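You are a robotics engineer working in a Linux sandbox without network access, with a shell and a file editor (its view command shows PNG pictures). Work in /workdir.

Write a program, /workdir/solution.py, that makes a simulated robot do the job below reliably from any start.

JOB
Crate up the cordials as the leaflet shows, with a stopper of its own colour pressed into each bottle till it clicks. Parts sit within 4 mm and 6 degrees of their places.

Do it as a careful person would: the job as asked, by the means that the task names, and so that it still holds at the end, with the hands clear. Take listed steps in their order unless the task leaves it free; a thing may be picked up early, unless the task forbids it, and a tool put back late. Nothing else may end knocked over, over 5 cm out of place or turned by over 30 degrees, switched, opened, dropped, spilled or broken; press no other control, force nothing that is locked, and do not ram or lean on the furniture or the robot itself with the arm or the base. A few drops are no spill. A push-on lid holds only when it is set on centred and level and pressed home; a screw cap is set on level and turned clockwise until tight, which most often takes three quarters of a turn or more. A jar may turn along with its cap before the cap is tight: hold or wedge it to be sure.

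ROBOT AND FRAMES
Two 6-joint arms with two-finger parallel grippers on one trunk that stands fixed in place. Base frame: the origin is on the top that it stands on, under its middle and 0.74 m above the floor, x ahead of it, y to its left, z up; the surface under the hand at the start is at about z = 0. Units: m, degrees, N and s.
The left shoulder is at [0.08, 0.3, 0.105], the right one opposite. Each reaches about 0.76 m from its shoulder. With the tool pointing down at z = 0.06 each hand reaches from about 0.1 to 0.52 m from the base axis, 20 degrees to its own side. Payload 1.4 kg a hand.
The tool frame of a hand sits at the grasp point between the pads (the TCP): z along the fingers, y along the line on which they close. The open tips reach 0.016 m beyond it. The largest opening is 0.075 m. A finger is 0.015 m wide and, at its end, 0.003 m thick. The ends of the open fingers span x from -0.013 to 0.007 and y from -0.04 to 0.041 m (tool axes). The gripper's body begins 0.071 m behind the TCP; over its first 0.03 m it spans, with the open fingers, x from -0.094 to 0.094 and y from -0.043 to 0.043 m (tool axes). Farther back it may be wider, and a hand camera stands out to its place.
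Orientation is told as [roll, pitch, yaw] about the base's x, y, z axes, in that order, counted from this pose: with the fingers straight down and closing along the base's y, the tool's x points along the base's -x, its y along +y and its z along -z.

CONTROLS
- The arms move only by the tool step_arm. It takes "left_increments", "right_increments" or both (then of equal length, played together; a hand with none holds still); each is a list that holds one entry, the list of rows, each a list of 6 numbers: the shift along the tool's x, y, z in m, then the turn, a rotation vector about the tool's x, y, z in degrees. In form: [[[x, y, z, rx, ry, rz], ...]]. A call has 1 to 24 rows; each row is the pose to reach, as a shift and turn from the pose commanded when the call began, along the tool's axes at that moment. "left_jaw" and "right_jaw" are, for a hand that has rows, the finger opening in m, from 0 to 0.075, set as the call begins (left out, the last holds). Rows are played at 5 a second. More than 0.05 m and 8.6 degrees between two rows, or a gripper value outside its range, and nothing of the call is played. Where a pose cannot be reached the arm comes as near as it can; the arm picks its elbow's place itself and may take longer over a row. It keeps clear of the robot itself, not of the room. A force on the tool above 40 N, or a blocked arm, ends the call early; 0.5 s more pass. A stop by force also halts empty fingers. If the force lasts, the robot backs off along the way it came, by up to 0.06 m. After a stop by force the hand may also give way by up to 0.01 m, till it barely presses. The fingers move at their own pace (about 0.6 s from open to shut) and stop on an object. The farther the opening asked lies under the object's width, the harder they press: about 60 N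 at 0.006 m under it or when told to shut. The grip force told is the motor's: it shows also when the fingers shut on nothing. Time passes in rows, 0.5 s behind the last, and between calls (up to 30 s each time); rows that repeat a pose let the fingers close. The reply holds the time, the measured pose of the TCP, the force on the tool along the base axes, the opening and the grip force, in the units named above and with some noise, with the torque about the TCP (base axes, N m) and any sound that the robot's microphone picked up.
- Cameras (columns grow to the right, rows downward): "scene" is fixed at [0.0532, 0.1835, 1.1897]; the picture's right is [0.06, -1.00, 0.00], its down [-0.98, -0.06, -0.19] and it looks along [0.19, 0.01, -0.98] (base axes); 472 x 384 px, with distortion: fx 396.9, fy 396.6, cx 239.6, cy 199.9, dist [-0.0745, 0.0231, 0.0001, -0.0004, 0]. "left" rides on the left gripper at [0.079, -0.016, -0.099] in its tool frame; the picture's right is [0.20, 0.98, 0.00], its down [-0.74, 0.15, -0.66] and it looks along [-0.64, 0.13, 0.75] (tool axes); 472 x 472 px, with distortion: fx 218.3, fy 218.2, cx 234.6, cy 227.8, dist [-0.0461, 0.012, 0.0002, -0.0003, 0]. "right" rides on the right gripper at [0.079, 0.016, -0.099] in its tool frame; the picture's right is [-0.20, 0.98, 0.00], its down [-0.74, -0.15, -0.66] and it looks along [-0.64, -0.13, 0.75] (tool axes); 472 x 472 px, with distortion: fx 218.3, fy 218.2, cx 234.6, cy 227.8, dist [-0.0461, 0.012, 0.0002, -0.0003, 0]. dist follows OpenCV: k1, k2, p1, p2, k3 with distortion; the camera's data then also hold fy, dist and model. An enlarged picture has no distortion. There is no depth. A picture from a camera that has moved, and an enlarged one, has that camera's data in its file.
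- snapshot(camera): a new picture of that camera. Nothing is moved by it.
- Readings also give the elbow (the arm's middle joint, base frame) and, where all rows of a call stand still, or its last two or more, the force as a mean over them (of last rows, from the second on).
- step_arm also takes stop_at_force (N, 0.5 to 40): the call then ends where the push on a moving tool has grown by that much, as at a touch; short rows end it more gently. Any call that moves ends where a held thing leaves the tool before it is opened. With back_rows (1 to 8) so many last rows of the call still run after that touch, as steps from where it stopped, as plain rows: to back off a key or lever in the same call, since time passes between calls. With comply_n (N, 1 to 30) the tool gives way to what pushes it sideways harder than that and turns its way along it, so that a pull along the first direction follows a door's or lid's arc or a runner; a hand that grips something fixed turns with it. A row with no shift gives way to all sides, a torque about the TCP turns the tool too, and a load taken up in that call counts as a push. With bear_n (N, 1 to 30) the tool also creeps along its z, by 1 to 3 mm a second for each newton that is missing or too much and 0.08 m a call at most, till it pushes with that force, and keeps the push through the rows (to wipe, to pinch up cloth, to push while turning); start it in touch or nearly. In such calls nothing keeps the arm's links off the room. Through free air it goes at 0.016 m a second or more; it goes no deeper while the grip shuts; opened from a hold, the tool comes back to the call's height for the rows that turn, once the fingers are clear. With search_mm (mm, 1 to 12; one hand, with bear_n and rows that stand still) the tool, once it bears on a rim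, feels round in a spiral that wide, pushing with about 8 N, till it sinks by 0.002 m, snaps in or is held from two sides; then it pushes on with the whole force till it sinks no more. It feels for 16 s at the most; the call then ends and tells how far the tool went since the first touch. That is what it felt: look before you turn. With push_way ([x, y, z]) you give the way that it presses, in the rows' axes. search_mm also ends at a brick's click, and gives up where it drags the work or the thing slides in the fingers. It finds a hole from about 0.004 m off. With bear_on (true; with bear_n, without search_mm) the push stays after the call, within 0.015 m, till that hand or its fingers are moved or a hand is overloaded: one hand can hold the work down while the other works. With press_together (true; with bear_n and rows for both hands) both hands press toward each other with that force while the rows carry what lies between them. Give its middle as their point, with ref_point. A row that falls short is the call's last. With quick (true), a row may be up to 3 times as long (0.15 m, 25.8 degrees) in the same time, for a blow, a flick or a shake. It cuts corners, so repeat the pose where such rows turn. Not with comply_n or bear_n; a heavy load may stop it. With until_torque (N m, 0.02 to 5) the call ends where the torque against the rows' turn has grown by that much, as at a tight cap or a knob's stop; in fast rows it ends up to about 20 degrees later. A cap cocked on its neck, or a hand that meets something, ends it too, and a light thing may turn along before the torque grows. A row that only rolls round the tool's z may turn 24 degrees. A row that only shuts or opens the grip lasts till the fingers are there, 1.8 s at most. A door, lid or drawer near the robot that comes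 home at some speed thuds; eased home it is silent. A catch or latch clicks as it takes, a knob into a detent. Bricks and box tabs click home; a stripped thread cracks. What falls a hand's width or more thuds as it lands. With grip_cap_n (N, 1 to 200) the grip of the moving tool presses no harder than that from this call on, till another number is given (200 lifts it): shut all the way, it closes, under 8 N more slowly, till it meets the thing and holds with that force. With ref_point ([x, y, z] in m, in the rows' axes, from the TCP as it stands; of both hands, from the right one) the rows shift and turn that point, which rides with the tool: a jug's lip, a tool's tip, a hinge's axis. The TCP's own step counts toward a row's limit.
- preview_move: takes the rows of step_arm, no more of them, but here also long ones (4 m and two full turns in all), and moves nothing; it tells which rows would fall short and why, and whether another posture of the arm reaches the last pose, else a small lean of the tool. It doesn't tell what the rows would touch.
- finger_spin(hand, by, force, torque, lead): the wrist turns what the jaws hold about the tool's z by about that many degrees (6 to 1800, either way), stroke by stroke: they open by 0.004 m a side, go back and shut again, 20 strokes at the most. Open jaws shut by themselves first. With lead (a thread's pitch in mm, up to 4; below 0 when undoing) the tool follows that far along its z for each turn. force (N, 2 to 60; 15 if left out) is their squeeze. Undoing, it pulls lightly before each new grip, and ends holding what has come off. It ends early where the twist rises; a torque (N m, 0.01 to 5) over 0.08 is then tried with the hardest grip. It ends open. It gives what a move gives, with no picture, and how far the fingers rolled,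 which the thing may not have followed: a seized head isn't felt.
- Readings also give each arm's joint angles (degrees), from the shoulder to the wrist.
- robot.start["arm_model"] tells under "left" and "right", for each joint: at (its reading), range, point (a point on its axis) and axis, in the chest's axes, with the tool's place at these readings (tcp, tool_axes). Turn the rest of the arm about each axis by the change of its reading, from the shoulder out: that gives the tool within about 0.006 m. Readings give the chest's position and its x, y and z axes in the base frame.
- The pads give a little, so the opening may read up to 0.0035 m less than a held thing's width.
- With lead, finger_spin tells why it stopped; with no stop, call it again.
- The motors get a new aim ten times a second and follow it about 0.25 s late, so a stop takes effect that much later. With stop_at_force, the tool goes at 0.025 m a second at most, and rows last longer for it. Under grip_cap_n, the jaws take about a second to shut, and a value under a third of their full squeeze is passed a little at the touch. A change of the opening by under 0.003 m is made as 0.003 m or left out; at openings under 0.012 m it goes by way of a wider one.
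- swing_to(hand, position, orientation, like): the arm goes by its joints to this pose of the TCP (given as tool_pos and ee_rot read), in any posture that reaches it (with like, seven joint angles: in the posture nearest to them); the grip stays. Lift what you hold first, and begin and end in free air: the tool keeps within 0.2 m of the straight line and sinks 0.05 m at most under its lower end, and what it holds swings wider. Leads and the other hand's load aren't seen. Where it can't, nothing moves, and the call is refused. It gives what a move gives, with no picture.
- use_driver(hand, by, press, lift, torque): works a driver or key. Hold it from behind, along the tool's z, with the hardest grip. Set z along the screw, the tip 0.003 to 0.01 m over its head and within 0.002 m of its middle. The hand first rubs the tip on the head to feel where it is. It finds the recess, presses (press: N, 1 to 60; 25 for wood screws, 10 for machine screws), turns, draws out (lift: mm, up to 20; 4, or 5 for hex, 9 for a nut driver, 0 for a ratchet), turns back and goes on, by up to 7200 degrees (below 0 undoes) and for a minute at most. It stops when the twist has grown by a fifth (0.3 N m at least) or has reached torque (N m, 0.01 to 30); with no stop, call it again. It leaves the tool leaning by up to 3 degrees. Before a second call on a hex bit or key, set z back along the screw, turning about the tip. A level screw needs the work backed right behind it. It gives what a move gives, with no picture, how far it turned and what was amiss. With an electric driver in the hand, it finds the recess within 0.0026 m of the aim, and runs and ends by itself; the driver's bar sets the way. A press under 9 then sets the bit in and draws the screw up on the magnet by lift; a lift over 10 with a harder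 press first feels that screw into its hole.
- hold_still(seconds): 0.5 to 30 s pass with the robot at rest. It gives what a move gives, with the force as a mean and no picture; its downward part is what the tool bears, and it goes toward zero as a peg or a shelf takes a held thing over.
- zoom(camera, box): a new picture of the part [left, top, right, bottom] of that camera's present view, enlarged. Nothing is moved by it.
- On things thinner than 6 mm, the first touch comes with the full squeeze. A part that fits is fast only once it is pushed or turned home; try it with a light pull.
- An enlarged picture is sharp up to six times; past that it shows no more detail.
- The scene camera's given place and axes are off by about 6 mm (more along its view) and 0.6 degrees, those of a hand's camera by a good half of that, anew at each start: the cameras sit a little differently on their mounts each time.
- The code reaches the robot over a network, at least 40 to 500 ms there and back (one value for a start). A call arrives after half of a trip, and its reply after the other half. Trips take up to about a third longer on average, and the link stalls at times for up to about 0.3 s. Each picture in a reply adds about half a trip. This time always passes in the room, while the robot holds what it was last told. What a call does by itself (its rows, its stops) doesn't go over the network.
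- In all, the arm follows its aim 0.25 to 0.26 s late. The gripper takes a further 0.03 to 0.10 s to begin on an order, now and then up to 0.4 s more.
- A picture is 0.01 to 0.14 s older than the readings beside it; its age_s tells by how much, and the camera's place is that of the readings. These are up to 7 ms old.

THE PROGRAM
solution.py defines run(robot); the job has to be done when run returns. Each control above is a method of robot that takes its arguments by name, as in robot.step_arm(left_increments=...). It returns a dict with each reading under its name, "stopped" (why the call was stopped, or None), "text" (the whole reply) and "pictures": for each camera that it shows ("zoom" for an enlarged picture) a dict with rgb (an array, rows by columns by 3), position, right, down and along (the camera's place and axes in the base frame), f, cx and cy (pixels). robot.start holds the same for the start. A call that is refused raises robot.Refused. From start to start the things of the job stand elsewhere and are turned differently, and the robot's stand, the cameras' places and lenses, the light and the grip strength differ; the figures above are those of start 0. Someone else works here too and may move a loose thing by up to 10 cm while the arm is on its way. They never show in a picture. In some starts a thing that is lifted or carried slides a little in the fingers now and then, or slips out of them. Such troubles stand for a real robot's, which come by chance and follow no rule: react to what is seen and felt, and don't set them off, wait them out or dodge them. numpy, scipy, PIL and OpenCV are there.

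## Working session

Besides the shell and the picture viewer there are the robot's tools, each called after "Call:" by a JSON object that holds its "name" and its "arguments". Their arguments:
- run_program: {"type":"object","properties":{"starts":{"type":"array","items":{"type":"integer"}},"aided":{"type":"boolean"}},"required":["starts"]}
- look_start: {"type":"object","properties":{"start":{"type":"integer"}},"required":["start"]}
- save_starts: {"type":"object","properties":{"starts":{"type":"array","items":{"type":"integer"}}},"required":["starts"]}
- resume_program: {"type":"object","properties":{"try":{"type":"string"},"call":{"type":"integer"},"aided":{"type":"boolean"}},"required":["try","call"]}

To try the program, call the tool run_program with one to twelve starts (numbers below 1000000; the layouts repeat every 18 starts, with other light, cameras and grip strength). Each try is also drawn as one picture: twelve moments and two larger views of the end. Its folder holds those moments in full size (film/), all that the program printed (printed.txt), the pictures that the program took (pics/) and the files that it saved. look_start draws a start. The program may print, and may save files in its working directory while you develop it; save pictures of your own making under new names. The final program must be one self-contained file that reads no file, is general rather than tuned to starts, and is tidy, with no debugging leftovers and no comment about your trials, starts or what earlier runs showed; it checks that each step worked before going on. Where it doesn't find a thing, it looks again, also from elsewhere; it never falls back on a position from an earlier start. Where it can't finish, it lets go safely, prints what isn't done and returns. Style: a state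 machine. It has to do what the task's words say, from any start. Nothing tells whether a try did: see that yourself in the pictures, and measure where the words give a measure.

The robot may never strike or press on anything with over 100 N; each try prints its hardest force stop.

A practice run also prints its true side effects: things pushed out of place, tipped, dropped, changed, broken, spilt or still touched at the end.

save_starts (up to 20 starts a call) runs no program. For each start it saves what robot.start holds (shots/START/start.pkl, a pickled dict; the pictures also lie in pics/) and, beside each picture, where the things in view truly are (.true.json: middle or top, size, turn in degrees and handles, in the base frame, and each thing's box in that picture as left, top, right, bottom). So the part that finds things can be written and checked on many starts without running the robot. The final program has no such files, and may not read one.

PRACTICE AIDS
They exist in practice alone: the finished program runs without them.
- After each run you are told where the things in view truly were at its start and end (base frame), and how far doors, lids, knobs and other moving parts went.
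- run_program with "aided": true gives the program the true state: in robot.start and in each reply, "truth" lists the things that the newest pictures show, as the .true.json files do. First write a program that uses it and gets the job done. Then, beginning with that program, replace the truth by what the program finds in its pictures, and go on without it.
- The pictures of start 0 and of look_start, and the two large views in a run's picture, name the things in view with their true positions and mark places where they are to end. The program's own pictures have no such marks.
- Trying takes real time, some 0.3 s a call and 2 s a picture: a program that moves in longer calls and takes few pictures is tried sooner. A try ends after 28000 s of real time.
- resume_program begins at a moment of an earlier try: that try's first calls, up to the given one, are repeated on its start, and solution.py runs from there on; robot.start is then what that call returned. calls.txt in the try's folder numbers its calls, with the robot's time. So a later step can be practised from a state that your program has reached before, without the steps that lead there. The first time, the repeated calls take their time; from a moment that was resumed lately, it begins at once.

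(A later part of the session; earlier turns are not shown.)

```bash
cd /workdir; cat src/job.py
```

```text
from plan import *

# ---------------------------------------------------------------- the job


class Place(Spot):
    """Where a part belongs, and the part once it is there."""

    def __init__(self, kind, flavour, local, bearer, entries):
        super().__init__(local, bearer, entries)
        self.kind, self.flavour, self.thing, self.reseats = kind, flavour, None, 0
        self.name = f"{flavour} {kind}" if flavour else kind

    def seats(self, thing):
        """Whether a thing is seen to sit in this place."""
        T, leeway = inv(self.pose) @ thing.pose, 1 + 0.3 * self.reseats
        shift = apply(T, UP * thing.shape.height / 2) - UP * thing.shape.height / 2
        return norm(shift[:2]) < 0.004 * leeway and shift[2] < 0.003 * leeway and tilt_of(T) < 5 * DEG


class Job:
    """The state machine: each state does one step, checks it, and returns the next state.

    prepare > search > choose > approach > reach > grasp > lift > carry > align > lower > (press) > release > verify,
    and on with choose till inspect > report. The crate goes grasp > draw > release. A trouble leads to recover, and
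    too many in a row lead to give_up.
    """
    MOST_TROUBLES, MOST_LEGS = 9, 80
    MOST_PUSH = {"long divider": 9, "short divider": 9, "bottle": 5, "stopper": 5}
    SNAP_PUSHES = (20, 28, 36, 44, 52)

    def __init__(self, robot):
        self.rig = Rig(robot)
        self.survey, self.pilot = Survey(self.rig), Pilot(self.rig)
        self.lookout = Lookout(self.rig, self.pilot, self.survey)
        self.crate, self.crate_home = self.survey.crate, None
        self.stages, self.leg, self.legs, self.troubles = [], None, 0, 0

    def run(self):
        state = self.prepare
        while state:
            try:
                state = state()
            except (Trouble, ValueError, IndexError) as trouble:
                print(f"Trouble: {trouble}.")
                self.troubles += 1
                if self.troubles < self.MOST_TROUBLES:
                    state = self.recover
                else:
                    state = self.give_up if self.troubles < self.MOST_TROUBLES + 3 else self.report

    # -- getting to know the table

    def prepare(self):
        for arm in self.rig.arms.values():
            self.pilot.rise(arm)
        return self.search

    def search(self):
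        """Looks for all that is missing. A missing stopper does not hold up the steps before its own."""
        crate_sought = not self.crate.found
        self.lookout.hunt()
        if crate_sought and self.crate.found:
            self.crate_home = self.crate.pose
            self.stages = self.stages or self.lay_out()
        missing = [thing.name for thing in self.survey.missing() if thing.kind != "stopper"]
        if missing:
            raise Trouble("not found: " + ", ".join(missing))
        if self.leg and self.leg.arm.load:
            self.aim_leg()
            self.post_other_arm(self.leg.arm.joints)
            return self.carry
        return self.choose

    def lay_out(self):
        """The places in the leaflet's order. The row that is farther from the nearer arm is the back row."""
        crate = self.crate
        foot = min((arm.foot.value[:3, 3] for arm in self.rig.arms.values()), key=lambda p: norm(p - crate.middle))
        far_x, far_y = np.where(apply(inv(crate.pose), foot)[:2] > 0, -1, 1)
        wall, slot = Crate.height - Crate.floor, Divider.height - Divider.slot_end
        stages = [[Place("long divider", None, pose(UP * Crate.floor), crate, (wall,))],
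                  [Place("short divider", None, flat_pose(side * Crate.row, 0, np.pi / 2, Crate.floor), crate,
                         (Divider.height, wall, slot)) for side in (far_x, -far_x)]]
        for row in (far_y, -far_y):
            stages.append([Place("bottle", ("apple", "rhubarb", "plum")[k * row],
                                 pose((k * Crate.pitch, row * Crate.row, Crate.floor)), crate, (Divider.height, wall))
                           for k in (far_x, 0, -far_x)])
        return stages + [[Place("stopper", cell.flavour, pose(UP * 0.1505), None, (Stopper.plug,))
                          for cell in stages[2] + stages[3]]]

    def places(self):
        return [place for stage in self.stages for place in stage]

    # -- choosing the next move

    def candidates(self, place):
        """The parts that may go into a place: one that is there already, else all of its kind that are left."""
        used = [other.thing for other in self.places()]
        things = [thing for thing in self.rig.known() if thing.name == place.name and thing not in used]
        return [thing for thing in things if norm((thing.pose - place.pose)[:3, 3]) < 0.025] or things

    def best_legs(self, place):
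        """Legs for this place and for the next one of its kind, with the parts shared out in the cheapest way."""
        alike = [other for other in self.places() if other.name == place.name and not other.thing]
        places = sorted(alike, key=lambda other: other is not place)
        planners = [Planner(self.rig, thing) for thing in self.candidates(place)]
        legs = [[planner.first_leg(goal) for goal in places[:len(planners)]] for planner in planners]
        choices = [[row[0]] + other[1:] for row, other in zip(legs, legs[::-1])]
        return min(choices, key=lambda choice: (choice[0] is None, sum(map(price_of, choice))), default=[None])

    def packed_bottles(self):
        """Stand-ins for the bottles as they will be in the crate."""
        return [(Bottle(cell.flavour), cell.pose) for cell in self.stages[2] + self.stages[3]]

    def hemmed_stoppers(self):
        """The stoppers beside the crate, with the price of taking each now and once the bottles are in."""
        for stopper in self.survey.stoppers:
            if stopper.known and stopper.bearer is None and norm(stopper.middle - self.crate.middle) < 0.2:
                planners = Planner(self.rig, stopper), Planner(self.rig, stopper, self.packed_bottles())
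                yield stopper, *(min(planner.table(spot_of(stopper)).min(), NO_WAY) for planner in planners)

    def rescue_leg(self):
        """A leg that takes a stopper out into the open, before the bottles would bar the way to it."""
        for stopper, now, later in self.hemmed_stoppers():
            if later > now + 4:
                planner, packed = Planner(self.rig, stopper), Planner(self.rig, stopper, self.packed_bottles())
                spots = planner.free_spots(12, stopper.shape.halts(1))
                spots.sort(key=lambda spot: spot.price + packed.table(spot).min() + planner.table(spot).min())
                return next(filter(None, map(planner.first_leg, spots[:3])), None)
        return None

    def crate_leg(self):
        """A short pull on the crate that brings the dividers' places and the stoppers within easy reach."""
        crate, now = self.crate, self.crate.pose
        places = {place.name: place for place in self.stages[0] + self.stages[1] if not place.thing}.values()

        def price(T):
            crate.place.value = T
            prices = [price_of(leg) for place in places for leg in self.best_legs(place)]
            prices += [min(early + 4, later) for _, early, later in self.hemmed_stoppers()]
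            crate.place.value = now
            return sum(max(price - 3, 0) for price in prices)

        least, best, planner = price(now) - 2.5, None, Planner(self.rig, crate)
        shifts = np.r_[np.zeros((1, 3)), circle(0.037, 0, np.radians([180, 135, -135, 90, -90, 0])),
                       circle(0.024, 0, np.radians([0, 90, 180, 270]))]
        turns = turn(2, np.radians([0, 12, -12, 23, -23]))
        for T in [pose(shift) @ self.crate_home @ turned for turned in turns for shift in shifts]:
            way = [now @ twist(untwist(inv(now) @ T) * share) for share in (0.35, 0.7, 1)]
            if least > 0 and min(map(planner.room, way)) > min(0.012, planner.room(now) - 0.002):
                cost = price(T)
                leg = planner.first_leg(Spot(T)) if cost < least else None
                if leg and cost + max(leg.price - 4, 0) < least:
                    least, best = cost + max(leg.price - 4, 0) - 0.3, leg
        return best

    def choose(self):
        """Plans the next leg of the first stage that is not complete."""
        for cell, mouth in zip(self.stages[2] + self.stages[3], self.stages[4]):
            mouth.bearer = cell.thing
        wanting = next(filter(None, ([place for place in stage if not place.thing] for stage in self.stages)), None)
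        if self.leg and self.leg.failures:
            self.leg.thing.failed_ways.append((self.leg.arm, self.leg.hold))
        self.leg, self.legs = None, self.legs + 1
        if not wanting:
            return self.inspect
        if self.legs > self.MOST_LEGS:
            return self.give_up
        if "divider" in wanting[0].kind:
            self.leg = self.crate_leg()
        if wanting[0].kind != "stopper":
            self.leg = self.leg or self.rescue_leg()
        for place in sorted(wanting, key=lambda place: place.reseats * place.in_neck):
            self.leg = self.leg or self.best_legs(place)[0]
        if not self.leg:
            for thing in self.candidates(wanting[0]):
                if thing.bearer is None:
                    self.survey.lose(thing)
            raise Trouble(f"no way is found to bring the {wanting[0].name} to its place")
        return self.approach

    # -- taking a thing

    def taking_pose(self, height=0.0):
        """The tool's pose with the fingers round the thing, or so high above that."""
        return lifted(self.leg.thing.pose @ self.leg.taking @ self.leg.hold.tool, height)

    def setting_pose(self, height=0.0):
        """The tool's pose with the thing at its target, or so high above that."""
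        leg = self.leg
        tool = inv(leg.thing.place.value) if leg.arm.load else leg.hold.tool
        return lifted(leg.target.pose @ leg.setting @ leg.slant @ tool, height)

    def target_points(self):
        """The corners of a box about the place where the held thing enters its target."""
        target, span = self.leg.target, np.array([-1, 1]) * (0.02 if self.leg.thing.kind == "stopper" else 0.04)
        return apply(target.pose, corners(span, span, target.rise + span / 2))

    def post_other_arm(self, *postures):
        """Has the other arm watch the target, clear of these postures and of the way on from the last of them."""
        leg, arm = self.leg, self.leg.arm
        goal = arm.posture_for(self.setting_pose(leg.target.rise))
        busy = np.r_[postures, np.linspace(postures[-1], goal, 5)]
        self.lookout.stand_by(self.rig.other(arm), busy, self.target_points(), sample_points(leg.thing))

    def approach(self):
        """Brings the hand over the thing, and looks on the way whether anything has been moved."""
        leg, arm = self.leg, self.leg.arm
        hover = arm.posture_for(self.taking_pose(HOVER))
        over = self.pilot.overhead(arm, hover)
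        self.post_other_arm(arm.joints, over, hover)
        self.pilot.fly(arm, over, leg.hold.opening)
        if not self.lookout.all_in_place(("scene", arm.hand)):
            return self.search
        if self.has_moved():
            return self.choose
        self.pilot.go(arm, hover)
        return self.reach

    def has_moved(self):
        """Whether the thing is no longer as the leg was planned for."""
        change = untwist(inv(self.leg.planned) @ self.leg.thing.pose)
        return norm(change[:3]) > 0.012 or norm(change[3:]) > 12 * DEG

    def reach(self):
        """From just above the thing, makes sure of it and puts the fingers round it."""
        arm, thing = self.leg.arm, self.leg.thing
        if sum(self.lookout.look([thing], (arm.hand, "scene"), thorough=True)[thing]) <= 0:
            self.survey.lose(thing.root)
            raise Trouble(f"the {thing.name} is not where it was")
        if self.has_moved():
            return self.choose
        arm.settle(self.taking_pose(HOVER), tolerance=0.002)
        arm.glide(self.taking_pose(), 0.008)
        verdicts = self.lookout.look([thing], (arm.hand,), strict=not self.leg.source.in_neck)[thing]
        if sum(verdicts) < 0 or arm.distance_to(self.taking_pose()) > 0.015:
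            raise Trouble(f"the {thing.name} is not between the fingers")
        arm.settle(self.taking_pose(), tolerance=0.001)
        if arm.distance_to(self.taking_pose()) > 0.006:
            raise Trouble(f"the fingers do not get round the {thing.name}")
        return self.grasp

    def grasp(self):
        """Shuts the fingers, and checks the grip by their opening."""
        leg, arm, thing, hold = self.leg, self.leg.arm, self.leg.thing, self.leg.hold
        pads = pose(apply(inv(hold.tool), hold.point))
        off = untwist(inv(arm.pose @ pads) @ self.taking_pose() @ pads) * [1, 0, 1, 0, 1, 0]
        arm.grip(0.0)
        if abs(arm.jaw - hold.width + 0.001) > min(0.005, 0.45 * hold.width):
            raise Trouble(f"the fingers did not close on the {thing.name}")
        thing.put(arm.pose @ pads @ twist(off) @ inv(pads) @ inv(hold.tool),
                  spread([0.0015, 0.0003, 0.0015], np.radians([0.7, 2, 0.7])), arm, arm.pose @ pads)
        arm.load, arm.held_width, self.rig.heard = thing, arm.jaw, ""
        set_in = leg.source.in_neck and leg.source.bearer is leg.target.bearer and leg.target.reseats < 2
        if set_in and tilt_of(thing.pose) < 10 * DEG:
            leg.setting = turn(2, yaw_of(inv(leg.target.pose) @ thing.pose))
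            return self.lower
        return self.draw if thing is self.crate else self.lift

    def draw(self):
        """Draws the crate over the table."""
        arm, rim = self.leg.arm, apply(self.crate.place.value, corners((-0.09, 0.09), (0,), (Crate.height,)))
        for _ in range(3):
            arm.glide(self.setting_pose(), 0.006)
            self.lookout.look([self.crate], (arm.hand, "scene"))
            if norm(arm.miss(self.setting_pose(), rim)).max() < 0.004:
                break
        self.leg.target = Spot(flat_pose(*self.crate.pose[:2, 3], yaw_of(self.crate.pose)))
        return self.release

    def lift(self):
        """Lifts the held thing clear of the spot that it is at, and checks how it is held."""
        leg, arm, thing = self.leg, self.leg.arm, self.leg.thing
        spot = min((leg.source, leg.target), key=lambda spot: norm((spot.pose - thing.pose)[:2, 3]))
        lack = (spot.pose - thing.pose)[2, 3] + spot.rise + 0.006
        arm.glide(lifted(arm.pose, np.clip(lack, 0.002, 0.1)), 0.008, push=0, learn=0)
        verdicts = self.lookout.look([thing], CAMERAS if leg.failures else (arm.hand, "scene"), strict=True)[thing]
        if sum(verdicts) < 0 and not leg.retreats:
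            raise Trouble(f"the {thing.name} is not seen in the fingers")
        if thing.kind == "bottle" and spot is leg.source and leg.slide > 0.008:
            print(f"The {thing.name} has slid in the fingers and is taken anew.")
            leg.target, leg.setting, leg.slant = leg.source, leg.taking, np.eye(4)
            return self.lower
        return self.carry if self.lookout.all_in_place(("scene",)) and self.crate.found else self.search

    # -- setting a thing down

    def aim_leg(self):
        """Aims the held thing at its target or, where that has proved too hard, at any spot that takes it."""
        leg, planner = self.leg, Planner(self.rig, self.leg.thing)
        if leg.retreats or not planner.redirect(leg, [leg.target]):
            leg.failures = max(leg.failures, leg.MOST_FAILURES)
            spots = [leg.source] * (not leg.source.in_neck) + planner.free_spots(24, leg.thing.shape.halts())
            if not planner.redirect(leg, spots):
                raise Trouble(f"the {leg.thing.name} can't be set down as it is held")

    def carry(self):
        """Brings the held thing over its target. After a failure the other arm first makes room anew."""
        leg, arm = self.leg, self.leg.arm
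        self.aim_leg()
        if leg.failures:
            self.post_other_arm(arm.joints)
        postures = self.pilot.space(arm).solve(self.setting_pose(leg.target.rise + np.array([0.012, 0.006, 0])))
        self.pilot.go(arm, postures[np.isnan(postures[:, 0]).argmin()])
        return self.align

    def key_points(self):
        """The points of the held thing that have to be in line, in the tool's frame."""
        half = getattr(self.leg.thing.shape, "half", 0.0)
        return apply(self.leg.thing.place.value, [(-half, 0, 0), (half, 0, 0)])

    def height(self):
        """How far the held thing is above its target."""
        return self.leg.arm.miss(self.setting_pose(), self.key_points())[:, 2].mean()

    def align(self):
        """Measures the held thing against its target, and corrects till it is right above it."""
        leg, arm, bearer = self.leg, self.leg.arm, self.leg.target.bearer
        if not self.lookout.all_in_place(("scene",) if bearer else ("scene", arm.hand)):
            return self.search
        for _ in range(4):
            things, X = [leg.thing] + [bearer] * bool(bearer), np.r_[sample_points(leg.thing), self.target_points()]
            verdicts = self.lookout.look(things, (arm.hand, OTHER[arm.hand], "scene"), X, strict=True)
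            if sum(verdicts[leg.thing]) < 0:
                if leg.retreats:
                    break
                raise Trouble(f"the {leg.thing.name} is not seen in the fingers")
            if bearer and sum(verdicts[bearer]) + sum(verdicts[bearer.root]) < 0:
                self.survey.lose(bearer.root)
                return self.search
            miss = arm.miss(self.setting_pose(leg.target.rise), self.key_points())
            if norm(miss[:, :2]).max() > 0.025:
                raise Trouble(f"the {leg.thing.name} is far off its target")
            arm.settle(self.setting_pose(leg.target.rise), self.key_points())
            if norm(miss).max() < 0.003:
                break
        return self.lower

    def lower(self):
        """Lowers the held thing step by step. Where it is held up, it is by turns pushed a little and aimed anew."""
        leg, arm, points = self.leg, self.leg.arm, self.key_points()
        wanted = lowest = self.height()
        tries, aside = 0, np.eye(4)
        for _ in range(45):
            height, off = self.height(), norm(arm.miss(aside @ self.setting_pose(), points)[:, :2].mean(0))
            lowest, tries = (height, 0) if height < lowest - 0.005 else (lowest, tries)
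            if tries > 6 or height < -0.008:
                break
            if height - wanted < 0.005:  # it follows: go on, in short steps past each entry
                wanted = min(wanted, height + 0.002)
                entry = max(entry for entry in (*leg.target.entries, 0.0, -1.0) if entry - 0.004 < wanted)
                wanted = max(wanted - 0.024, min(entry + 0.003, wanted - 0.005)) if entry >= 0 else wanted - 0.005
                in_the_open = wanted > leg.target.entries[0]
                arm.glide(aside @ self.setting_pose(wanted), 0.006, learn=0.5 * in_the_open, push=0)
            elif height < (0.03 if leg.retreats and not leg.target.bearer else 0.007):  # it has landed
                arm.glide(self.setting_pose(height - 0.002), learn=0, push=5)
                return self.press if leg.target.in_neck and leg.finishes else self.release
            elif arm.push == 0 and off < 0.0025:  # it is held up though in line
                wanted, push = height - 0.007, min(1 + 1.5 * tries, self.MOST_PUSH[leg.thing.kind])
                arm.glide(aside @ self.setting_pose(wanted), 0.006, learn=0, push=push)
            else:
                wanted, tries = height + 0.005, tries + 1
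                aside = pose(circle(0.002 * (tries > 1), 0, np.array([2.4 * tries]))[0])
                arm.glide(aside @ self.setting_pose(wanted), learn=0, push=0)
                arm.settle(aside @ self.setting_pose(wanted), points, 0.001)
                wanted = self.height()
        raise Trouble(f"the {leg.thing.name} does not go into its place")

    def press(self):
        """Presses a stopper harder and harder till it snaps in."""
        arm = self.leg.arm
        try:
            for push in self.SNAP_PUSHES:
                if not self.rig.heard:
                    arm.pulse(self.setting_pose(self.height()), push)
        except Trouble:
            if arm.lost_load:
                raise
        return self.release

    def release(self):
        leg, arm, thing = self.leg, self.leg.arm, self.leg.thing
        arm.let_go(leg.hold.opening)
        thing.bearer = leg.target.bearer
        self.survey.suppose(thing, leg.target.pose @ leg.setting, 0.6)
        arm.glide(lifted(arm.pose, HOVER), 0.01, learn=0)
        return self.verify

    def verify(self):
        """Checks that the thing sits in its place; for a stopper, that it has clicked."""
        arm, thing, target = self.leg.arm, self.leg.thing, self.leg.target
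        if sum(self.lookout.look([thing], (arm.hand, OTHER[arm.hand], "scene"), thorough=True)[thing]) < 0:
            self.survey.lose(thing)
            raise Trouble(f"the {thing.name} is not seen where it was set down")
        if isinstance(target, Place) and self.leg.finishes:
            if not (self.rig.heard if target.in_neck else target.seats(thing)):
                target.reseats += 1
                raise Trouble(f"the {thing.name} " + ("did not click" if target.in_neck else "does not sit right"))
            thing.seat(target.local[2, 3])
            target.thing, self.troubles = thing, 0
        return self.choose

    # -- when a step has failed

    def recover(self):
        """Goes on with what is still held, else frees the hand."""
        leg = self.leg
        if leg is None:
            return self.search
        arm, leg.failures = leg.arm, leg.failures + 1
        if arm.load and not arm.lost_load and arm.load is not self.crate:
            return self.lift
        dropped = arm.load
        if dropped:
            self.survey.lose(dropped)
        arm.let_go(max(leg.hold.opening, arm.jaw))
        self.pilot.climb(arm)
        if dropped:
            return self.trace
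        return self.search if self.survey.missing() else self.choose

    def trace(self):
        """Looks whether what has slipped out came down on the leg's target or source."""
        leg, thing = self.leg, self.leg.thing
        for spot, turned in ((leg.target, leg.setting), (leg.source, leg.taking)):
            if spot.bearer:
                thing.bearer = spot.bearer
                self.survey.suppose(thing, spot.pose @ turned, 1)
                if sum(self.lookout.look([thing], CAMERAS)[thing]) > 0:
                    return self.choose
                thing.bearer, thing.found = None, False
        return self.search

    # -- the end

    def withdraw(self):
        for arm in self.rig.arms.values():
            self.pilot.fly(arm, HOME + np.eye(6)[0] * SIDE[arm.hand] * 15 * DEG)

    def inspect(self):
        """Takes the hands away and looks the crate over."""
        self.withdraw()
        verdicts = self.lookout.look([place.thing for place in self.places()], CAMERAS)
        for place in self.places():
            if sum(verdicts[place.thing]) < 0:
                place.thing = None
        return self.report

    def give_up(self):
        """Sets down what is held right where it is, and takes the hands away."""
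        for arm in self.rig.arms.values():
            wanted = arm.pose
            while arm.load and not arm.lost_load and (arm.pose - wanted)[2, 3] < 0.007:
                wanted = lifted(wanted, -0.005)
                arm.glide(wanted, learn=0, push=0)
            if arm.load:
                self.survey.lose(arm.load)
                arm.let_go(self.leg.hold.opening)
                self.pilot.rise(arm)
        self.withdraw()
        return self.report

    def report(self):
        undone = [place.name for place in self.places() if not place.thing] if self.stages else ["everything"]
        print(f"Not done: {', '.join(undone)}." if undone else "The crate is packed and all bottles are stoppered.")


def run(robot):
    Job(robot).run()
```

```bash
cd /workdir; cat src/rig.py src/space.py
```

```text
from space import *

# ---------------------------------------------------------------- driving the arms


class Trouble(Exception):
    """A step did not work as meant."""


class Drive(Arm):
    """Moves an arm. A joint trails its aim by its friction, so the aim runs that far ahead of where it should be."""
    FRICTION = np.radians([0.14, 0.18, 0.26, 0.15, 0.24, 0.22])
    FRICTION_PER_TORQUE = np.radians([0, 0.05, 0.05, 0.24, 0.24, 0.24])
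    STIFFNESS = np.array([80, 80, 80, 10, 10, 10.0])

    def __init__(self, rig, hand):
        super().__init__(rig.belief, hand, rig.robot.start)
        self.rig, self.aim, self.way, self.bias = rig, self.reading.copy(), np.zeros(6), np.zeros(6)
        self.held_width = 0.0

    def read(self, reply):
        T = pose(reply[self.hand + "_tool_pos"], from_rpy(reply[self.hand + "_ee_rot"]))
        q = inverse(self.nominal_foot, T)
        if np.isnan(q).any():
            q = np.radians((np.delete(reply[self.hand + "_joint angles"], 2) - READING_ZERO) * READING_SIGN[self.hand])
        self.take_reading(q)
        self.jaw = reply[self.hand + "_grip_width"]

    @property
    def lost_load(self):
        return self.load is not None and self.jaw < 0.45 * self.held_width

    def sag(self, q):
        """How far the aim must lie off a reading to bear the load and to push."""
        return -self.load_torques(link_frames(self.nominal_foot, q + self.zero.value)) / self.STIFFNESS

    def aim_for(self, q):
        friction = self.FRICTION + self.FRICTION_PER_TORQUE * np.abs(self.torques(q))
        return np.clip(q + self.sag(q) + self.bias + self.way * friction, LOWEST, HIGHEST)

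    def send(self, aims, jaw=None):
        """Plays one row for each aim."""
        while len(aims):
            poses = inv(forward(self.nominal_foot, self.aim)) @ forward(self.nominal_foot, np.array(aims[:24]))
            rows = [untwist(T) for T in poses]
            count = next((k for k, row in enumerate(rows) if norm(row[3:]) > 2.4), len(rows))
            rows = [[float(v) for v in np.r_[row[:3], row[3:] / DEG]] for row in rows[:count]]
            grip = {} if jaw is None else {self.hand + "_jaw": float(jaw)}
            for aim in aims[:count]:
                rest = aims[count - 1] - aim
                self.trail = np.where(np.abs(rest) > 1.5 * DEG, np.sign(rest), self.trail)
            reply = self.rig.call("step_arm", **{self.hand + "_increments": [rows]}, **grip)
            self.aim, aims, jaw = aims[count - 1], aims[count:], None
            if reply["stopped"] or "out of reach" in reply["text"]:
                for arm in self.rig.arms.values():
                    if arm is self or f"{arm.hand} hand" in str(reply["stopped"]):
                        arm.regain()
                raise Trouble(f"the {self.hand} arm was stopped")
            if self.lost_load:
                raise Trouble(f"the {self.load.name} has slipped out")

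    def regain(self):
        """Makes the aim known again after a stop, by sending the arm to where it is."""
        self.aim, self.way, self.bias, self.push = self.reading, np.zeros(6), np.zeros(6), 0.0
        aim = np.clip(self.reading + self.sag(self.reading) * (not self.lost_load), LOWEST, HIGHEST)
        T, like = forward(self.nominal_foot, aim), aim / DEG * READING_SIGN[self.hand] + READING_ZERO
        self.rig.call("swing_to", hand=self.hand, position=[float(v) for v in T[:3, 3]], orientation=to_rpy(T[:3, :3]),
                      like=[float(v) for v in np.insert(like, 2, 0)])
        self.aim = aim

    def follow(self, path, stride=0.035, jaw=None, learn=0.5, push=None):
        """Goes along a path of true postures, gently at both ends, while the downward push changes to a new value."""
        push = self.push if push is None else push
        lengths = np.r_[0, np.cumsum(np.maximum(travel(np.diff(path, axis=0)), 1e-9))]
        count = int(np.ceil(max(lengths[-1] / stride + 0.5, abs(push - self.push) / 3)))
        shares = np.convolve(np.ones(count), [0.25, 0.5, 0.25]) if count > 1 else np.array([0.7, 0.3])
        marks = np.unique(np.r_[np.cumsum(shares) / shares.sum() * lengths[-1], lengths[1:-1]])
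        postures = np.array([np.interp(marks, lengths, joint) for joint in np.transpose(path)]).T
        aims, last = [], self.reading
        for joints, self.push in zip(postures, np.interp(marks, lengths[[0, -1]], [self.push, push])):
            q = self.unbent(joints)
            moves = np.abs(q - last) > 0.04 * DEG
            self.way, last = np.where(moves, np.sign(q - last), self.way), np.where(moves, q, last)
            aims.append(self.aim_for(q))
        aims, self.push = self.within_row_limits(aims), push
        self.send(aims + aims[-1:], jaw)
        self.bias = self.bias + learn * np.clip(q - self.reading, -0.7 * DEG, 0.7 * DEG)

    def pulse(self, T, peak):
        """Pushes down ever harder at a pose and eases off again, all in one call."""
        joints, ramp, aims = self.posture_for(T), np.linspace(self.push, peak, 12), []
        if np.isnan(joints).any():
            joints = self.joints
        for self.push in np.r_[ramp[1:], peak, ramp[::-1]]:
            aims.append(self.aim_for(self.unbent(joints)))
        self.send(self.within_row_limits(aims))

    def within_row_limits(self, aims):
        rows, last = [], self.aim
        for aim in aims:
            step = untwist(inv(forward(self.nominal_foot, last)) @ forward(self.nominal_foot, aim))
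            rows += list(np.linspace(last, aim, int(max(norm(step[:3]) / 0.045, norm(step[3:]) / (7.5 * DEG))) + 2)[1:])
            last = aim
        return rows

    def posture_for(self, T):
        return inverse(self.foot.value, T @ inv(self.wobble.value))

    def glide(self, T, stride=0.012, **options):
        """Takes the tool along a straight line to a pose."""
        start = self.pose
        step = untwist(inv(start) @ T)
        shares = np.linspace(0, 1, int(norm(step[:3]) / 0.02) + 2)
        path = self.posture_for(start @ np.array([twist(step * share) for share in shares]))
        if np.isnan(path).any():
            raise Trouble(f"the {self.hand} arm is too short")
        self.follow(path, stride, **options)

    def miss(self, T, points):
        """How far points that ride on the tool are from where they would be with the tool at T."""
        return apply(self.pose, points) - apply(T, points)

    def distance_to(self, T):
        return norm((self.pose - T)[:3, 3])

    def settle(self, T, points=np.zeros((1, 3)), tolerance=0.0008):
        """Corrects the aim till these points on the tool are about where they should be. Height counts for less."""
        for leeway in (1, 1, 1, 1.3, 1.7, 2.2, 3):
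            if norm(self.miss(T, points) * [1, 1, 0.4]).max() < tolerance * leeway:
                break
            self.glide(T)

    def grip(self, jaw):
        self.send([self.aim] * 5, jaw)

    def let_go(self, jaw):
        """Opens the fingers, once what they hold bears its own weight."""
        if self.load and not self.lost_load:
            self.glide(self.pose, learn=0, push=9.81 * self.load.shape.mass)
        self.load, self.push = None, 0.0
        self.grip(jaw)

    def on_tool(self, jaw=0.0):
        """Balls of the hand, as open as it is or is to be, and of what it holds."""
        balls = hand_balls(self.hand, max(jaw, self.jaw))
        return np.r_[balls, moved_balls(self.load.place.value, self.load.shape.balls)] if self.load else balls


class Rig:
    """The robot: both arms, the cameras, and the things that they have found."""
    FAR_X = 0.78

    def __init__(self, robot):
        self.robot, self.belief, self.rng = robot, Belief(), np.random.default_rng(0)
        self.arms = {hand: Drive(self, hand) for hand in HANDS}
        self.lenses = {name: View(robot.start["pictures"][name], None) for name in CAMERAS}
        self.scene = Estimate(self.belief, camera_pose(robot.start["pictures"]["scene"]),
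                              np.array([0.006, 0.006, 0.01, 0.011, 0.011, 0.011]))
        for name, lens in self.lenses.items():
            lens.rgb, lens.camera = None, self.arms[name].camera if name in HANDS else self.scene.mounted
        self.things, self.heard, self.woods = [], "", {}

    def call(self, name, **arguments):
        """Calls a control of the robot, and takes in its readings and what it has heard."""
        try:
            reply = getattr(self.robot, name)(**arguments)
        except self.robot.Refused as refusal:
            raise Trouble(f"{name} was refused: {refusal}") from refusal
        if "left_tool_pos" in reply:
            for arm in self.arms.values():
                arm.read(reply)
        self.heard += str(reply.get("heard") or "")
        return reply

    def stand_balls(self):
        shift = np.mean([(arm.foot.value - arm.nominal_foot)[:, 3] for arm in self.arms.values()], 0)
        feet = [moved_balls(arm.foot.value, FOOT_BALLS) for arm in self.arms.values()]
        return np.concatenate([POLE_BALLS + shift] + feet)

    def balls(self):
        """The whole robot as it may hide things, with room for the corners of the links."""
        arms = np.array([arm.balls() for arm in self.arms.values()])
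        arms[:, FIXED_COUNT + 1:LINK_COUNT, 3] += 0.015
        return np.r_[arms.reshape(-1, 4), self.stand_balls()]

    def fixed_balls(self, arm):
        """The parts of the robot that are in an arm's way wherever the other arm is."""
        return np.r_[self.stand_balls(), self.other(arm).balls()[:len(LINK_BALLS[0])]]

    def other(self, arm):
        return self.arms[OTHER[arm.hand]]

    def known(self):
        return [thing for thing in self.things if thing.known]

    def picture(self, name, middle=None, half=None):
        """A view from a camera: whole, or enlarged about a pixel."""
        lens = self.lenses[name]
        if middle is None:
            picture = self.call("snapshot", camera=name)["pictures"][name]
        else:
            half = np.clip(half, lens.size[0] / 12, lens.size[0] / 2) * lens.size / lens.size[0]
            middle = np.clip(middle, half, lens.size - half)
            frame = [int(round(v)) for v in np.r_[middle - half, middle + half]]
            picture = self.call("zoom", camera=name, box=frame)["pictures"]["zoom"]
        if name in HANDS:
            arm = self.arms[name]
            q = inverse(arm.nominal_foot, camera_pose(picture) @ inv(arm.nominal_mount))
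            arm.take_reading(np.where(np.isnan(q), arm.reading, q))
        return View(picture, lens.camera)

    def picture_of(self, name, points):
        """A view from a camera, enlarged to just hold these points."""
        lens = self.lenses[name]
        uv = np.clip(lens.pixels(points), 0, lens.size)
        least = lens.size[0] / 2 * lens.focal[0] / norm(points.mean(0) - lens.camera()[0][:3, 3]) / 4000
        half = max(((uv.max(0) - uv.min(0)) * lens.size[0] / lens.size).max() / 2 + 4, least)
        if half > lens.size[0] * 0.42:
            return self.picture(name)
        return self.picture(name, (uv.max(0) + uv.min(0)) / 2, half)

    def fit(self, view, wanted=None, search=True):
        """Fits the belief to a view. Returns the outline of each thing that it shows."""
        wanted = wanted or [thing for thing in self.known() if thing.kind not in ("leaflet", "rack")]
        outlines = fit_view(self.belief, view, wanted, self.known(), self.balls, self.rng, search)
        return {outline.thing: outline for outline in outlines}
from vision import *

# ---------------------------------------------------------------- free space and routes

LEVERS = np.array([0.55, 0.55, 0.45, 0.27, 0.22, 0.16])
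LINK_COUNT = sum(len(balls) for balls in LINK_BALLS)
FIXED_COUNT = len(LINK_BALLS[0]) + 1
BASE_COUNT = len(LINK_BALLS[0]) + len(LINK_BALLS[1])


def travel(change):
    """Roughly how far the hand goes for a change of the joint angles."""
    return norm(change * LEVERS)


def ball_gaps(a, b):
    """Least gap of each of the balls a to any of the balls b."""
    squares = (a[..., :3] ** 2).sum(-1)[..., None] + (b[..., :3] ** 2).sum(-1)[..., None, :]
    squares = squares - 2 * a[..., :3] @ np.swapaxes(b[..., :3], -1, -2)
    return (np.sqrt(np.maximum(squares, 0)) - b[..., None, :, 3]).min(-1) - a[..., 3]


class Space:
    """Where one arm can go among the things and the rest of the robot. Postures are true joint angles."""
    NEAR, LINK_SLACK, ROBOT_SLACK, WRIST_AHEAD = 0.03, 0.005, 0.01, 0.06
    LOW_MARGINS = np.radians([1.5, 1.5, 12, 1.5, 1.5, 1.5])  # a nearly straight elbow can't be steered

    def __init__(self, arm, things, robot_balls, far_x, floor=0.0):
        self.foot, self.robot_balls, self.far_x, self.floor = arm.foot.value, robot_balls, far_x, floor
        error = np.abs(arm.joints - arm.reading)  # the limits hold both for the readings and for the true angles
        self.low, self.high = LOWEST + error + self.LOW_MARGINS, HIGHEST - error - 1.5 * DEG
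        self.obstacles = [(t.shape, t.pose) for t in things]

    def solve(self, T):
        q = inverse(self.foot, T)
        return np.where(((q >= self.low) & (q <= self.high)).all(-1)[..., None], q, np.nan)

    def slack(self, q):
        """Angle left to the nearest joint limit."""
        return np.minimum(q - self.low, self.high - q).min(-1)

    def clearance(self, Q, on_tool):
        """Least distance to anything for each posture, up to NEAR."""
        if len(Q) > 400:
            return np.concatenate([self.clearance(Q[k:k + 400], on_tool) for k in range(0, len(Q), 400)])
        frames = link_frames(self.foot, Q)
        balls = arm_balls(frames, on_tool)
        balls[:, :LINK_COUNT, 3] += self.LINK_SLACK
        wrist_ahead = ((frames[:, 4, :3, 3] - frames[:, 0, :3, 3]) * frames[:, 0, :3, 0]).sum(1)
        least = np.minimum(wrist_ahead - self.WRIST_AHEAD, self.NEAR)
        moving = balls[:, BASE_COUNT:]
        least = np.minimum(least, (moving[..., 2] - moving[..., 3]).min(1) - self.floor)
        least = np.minimum(least, self.far_x - (moving[..., 0] + moving[..., 3]).max(1))
        bulky = balls[:, np.r_[np.ones(LINK_COUNT, bool), (on_tool[:, 3] > 0.008) | (np.arange(len(on_tool)) % 4 == 0)]]
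        to_robot = ball_gaps(bulky[:, LINK_COUNT:], balls[:, :BASE_COUNT]).min(1)
        balls, bulky = balls[:, FIXED_COUNT:], bulky[:, FIXED_COUNT:]
        lowest, highest = bulky[..., :3].min((0, 1)) - 0.16, bulky[..., :3].max((0, 1)) + 0.16
        near = ((self.robot_balls[:, :3] > lowest) & (self.robot_balls[:, :3] < highest)).all(1)
        if near.any():
            to_robot = np.minimum(to_robot, ball_gaps(bulky, self.robot_balls[near]).min(1) - self.ROBOT_SLACK)
        least = np.minimum(least, np.maximum(to_robot, to_robot / 4 + 0.003))  # the slack may be used up at need
        owner, flat = np.repeat(np.arange(len(Q)), balls.shape[1]), balls.reshape(-1, 4)
        low = flat[:, 2] - flat[:, 3] < Leaflet.height + self.NEAR
        owner, (x, y, z, radius) = owner[low], flat[low].T.copy()
        for shape, T in self.obstacles:
            mx, my, mz = apply(T, UP * shape.height / 2)
            squares = (x - mx) ** 2 + (y - my) ** 2 + (z - mz) ** 2
            near = np.flatnonzero(squares < (radius + shape.radius + self.NEAR) ** 2)
            if len(near):
                local = apply(inv(T), np.c_[x[near], y[near], z[near]])
                np.minimum.at(least, owner[near], shape.distance(local) - radius[near])
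        return least


class Router:
    """Finds a route between two postures (RRT-connect). It may be as tight near its ends as the ends are."""

    def __init__(self, space, on_tool, rng, upright, margin):
        self.space, self.on_tool, self.rng, self.upright, self.margin = space, on_tool, rng, upright, margin

    def free(self, Q):
        tool = forward(self.space.foot, Q)
        needed = np.full(len(Q), self.margin)
        for place, room in self.ends:
            needed = np.minimum(needed, room - 0.001 + 0.2 * np.maximum(norm(tool[:, :3, 3] - place) - 0.005, 0))
        free = self.space.clearance(Q, self.on_tool) >= needed
        return free if self.upright is None else free & (tool[:, 2, :3] @ self.upright > np.cos(20 * DEG))

    def advance(self, a, b):
        """The farthest free posture on the line from a to b, and whether that is b."""
        Q = np.linspace(a, b, int(travel(b - a) / 0.012) + 2)[1:]
        free = self.free(Q)
        if free.all():
            return b, True
        return (Q[free.argmin() - 2] if free.argmin() > 1 else None), False

    def waypoints(self, start, goal):
        """Free postures at random, with the tool turned much as it is at either end."""
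        n, ends = 500, forward(self.space.foot, np.array([start, goal]))
        T = ends[self.rng.integers(2, size=n)]
        places = ends[0, :3, 3] + self.rng.random((n, 1)) * (ends[1, :3, 3] - ends[0, :3, 3])
        places = np.where(self.rng.random((n, 1)) < 0.5, places, T[:, :3, 3])
        places += self.rng.normal(size=(n, 3)) * self.rng.uniform(0.01, 0.14, (n, 1)) + UP * 0.04
        T = pose(places) @ turn(2, self.rng.normal(size=n) * 0.5) @ pose(R=T[:, :3, :3])
        Q = self.space.solve(T @ turn(1, self.rng.normal(size=n) * (0.35 if self.upright is None else 0.12)))
        Q = Q[~np.isnan(Q[:, 0])]
        return Q[self.free(Q)] if len(Q) else Q

    def route(self, start, goal, effort):
        ends = np.array([start, goal])
        self.ends = list(zip(forward(self.space.foot, ends)[:, :3, 3], self.space.clearance(ends, self.on_tool)))
        if self.advance(start, goal)[1]:
            return ends
        trees, pool = ([[start]], [[goal]]), []
        for attempt in range(effort):
            pool = pool or list(self.waypoints(start, goal)[:60]) or [(start + goal) / 2]
            near = self.grow(trees[attempt % 2], pool.pop())
            far = self.grow(trees[1 - attempt % 2], near[-1]) if near else None
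            if far and np.array_equal(far[-1], near[-1]):
                path = near + far[-2::-1]
                return self.shorten(path[::-1] if attempt % 2 else path)
        return None

    def grow(self, tree, target):
        """A tree is a list of branches, each from the root on. Returns the new branch toward the target."""
        branch = tree[travel(np.array([b[-1] for b in tree]) - target).argmin()]
        reached = self.advance(branch[-1], target)[0]
        if reached is None:
            return None
        tree.append(branch + [reached])
        return tree[-1]

    def shorten(self, path):
        for _ in range(25):
            if len(path) < 3:
                break
            i, j = np.sort(self.rng.choice(len(path) - 1, 2, replace=False))
            a, b = (path[k] + max(0, min(1, self.rng.uniform(-0.3, 1.3))) * (path[k + 1] - path[k]) for k in (i, j))
            if self.advance(a, b)[1]:
                path = path[:i + 1] + [a, b] + path[j + 1:]
                path = [q for k, q in enumerate(path) if k == 0 or travel(q - path[k - 1]) > 1e-9]
```

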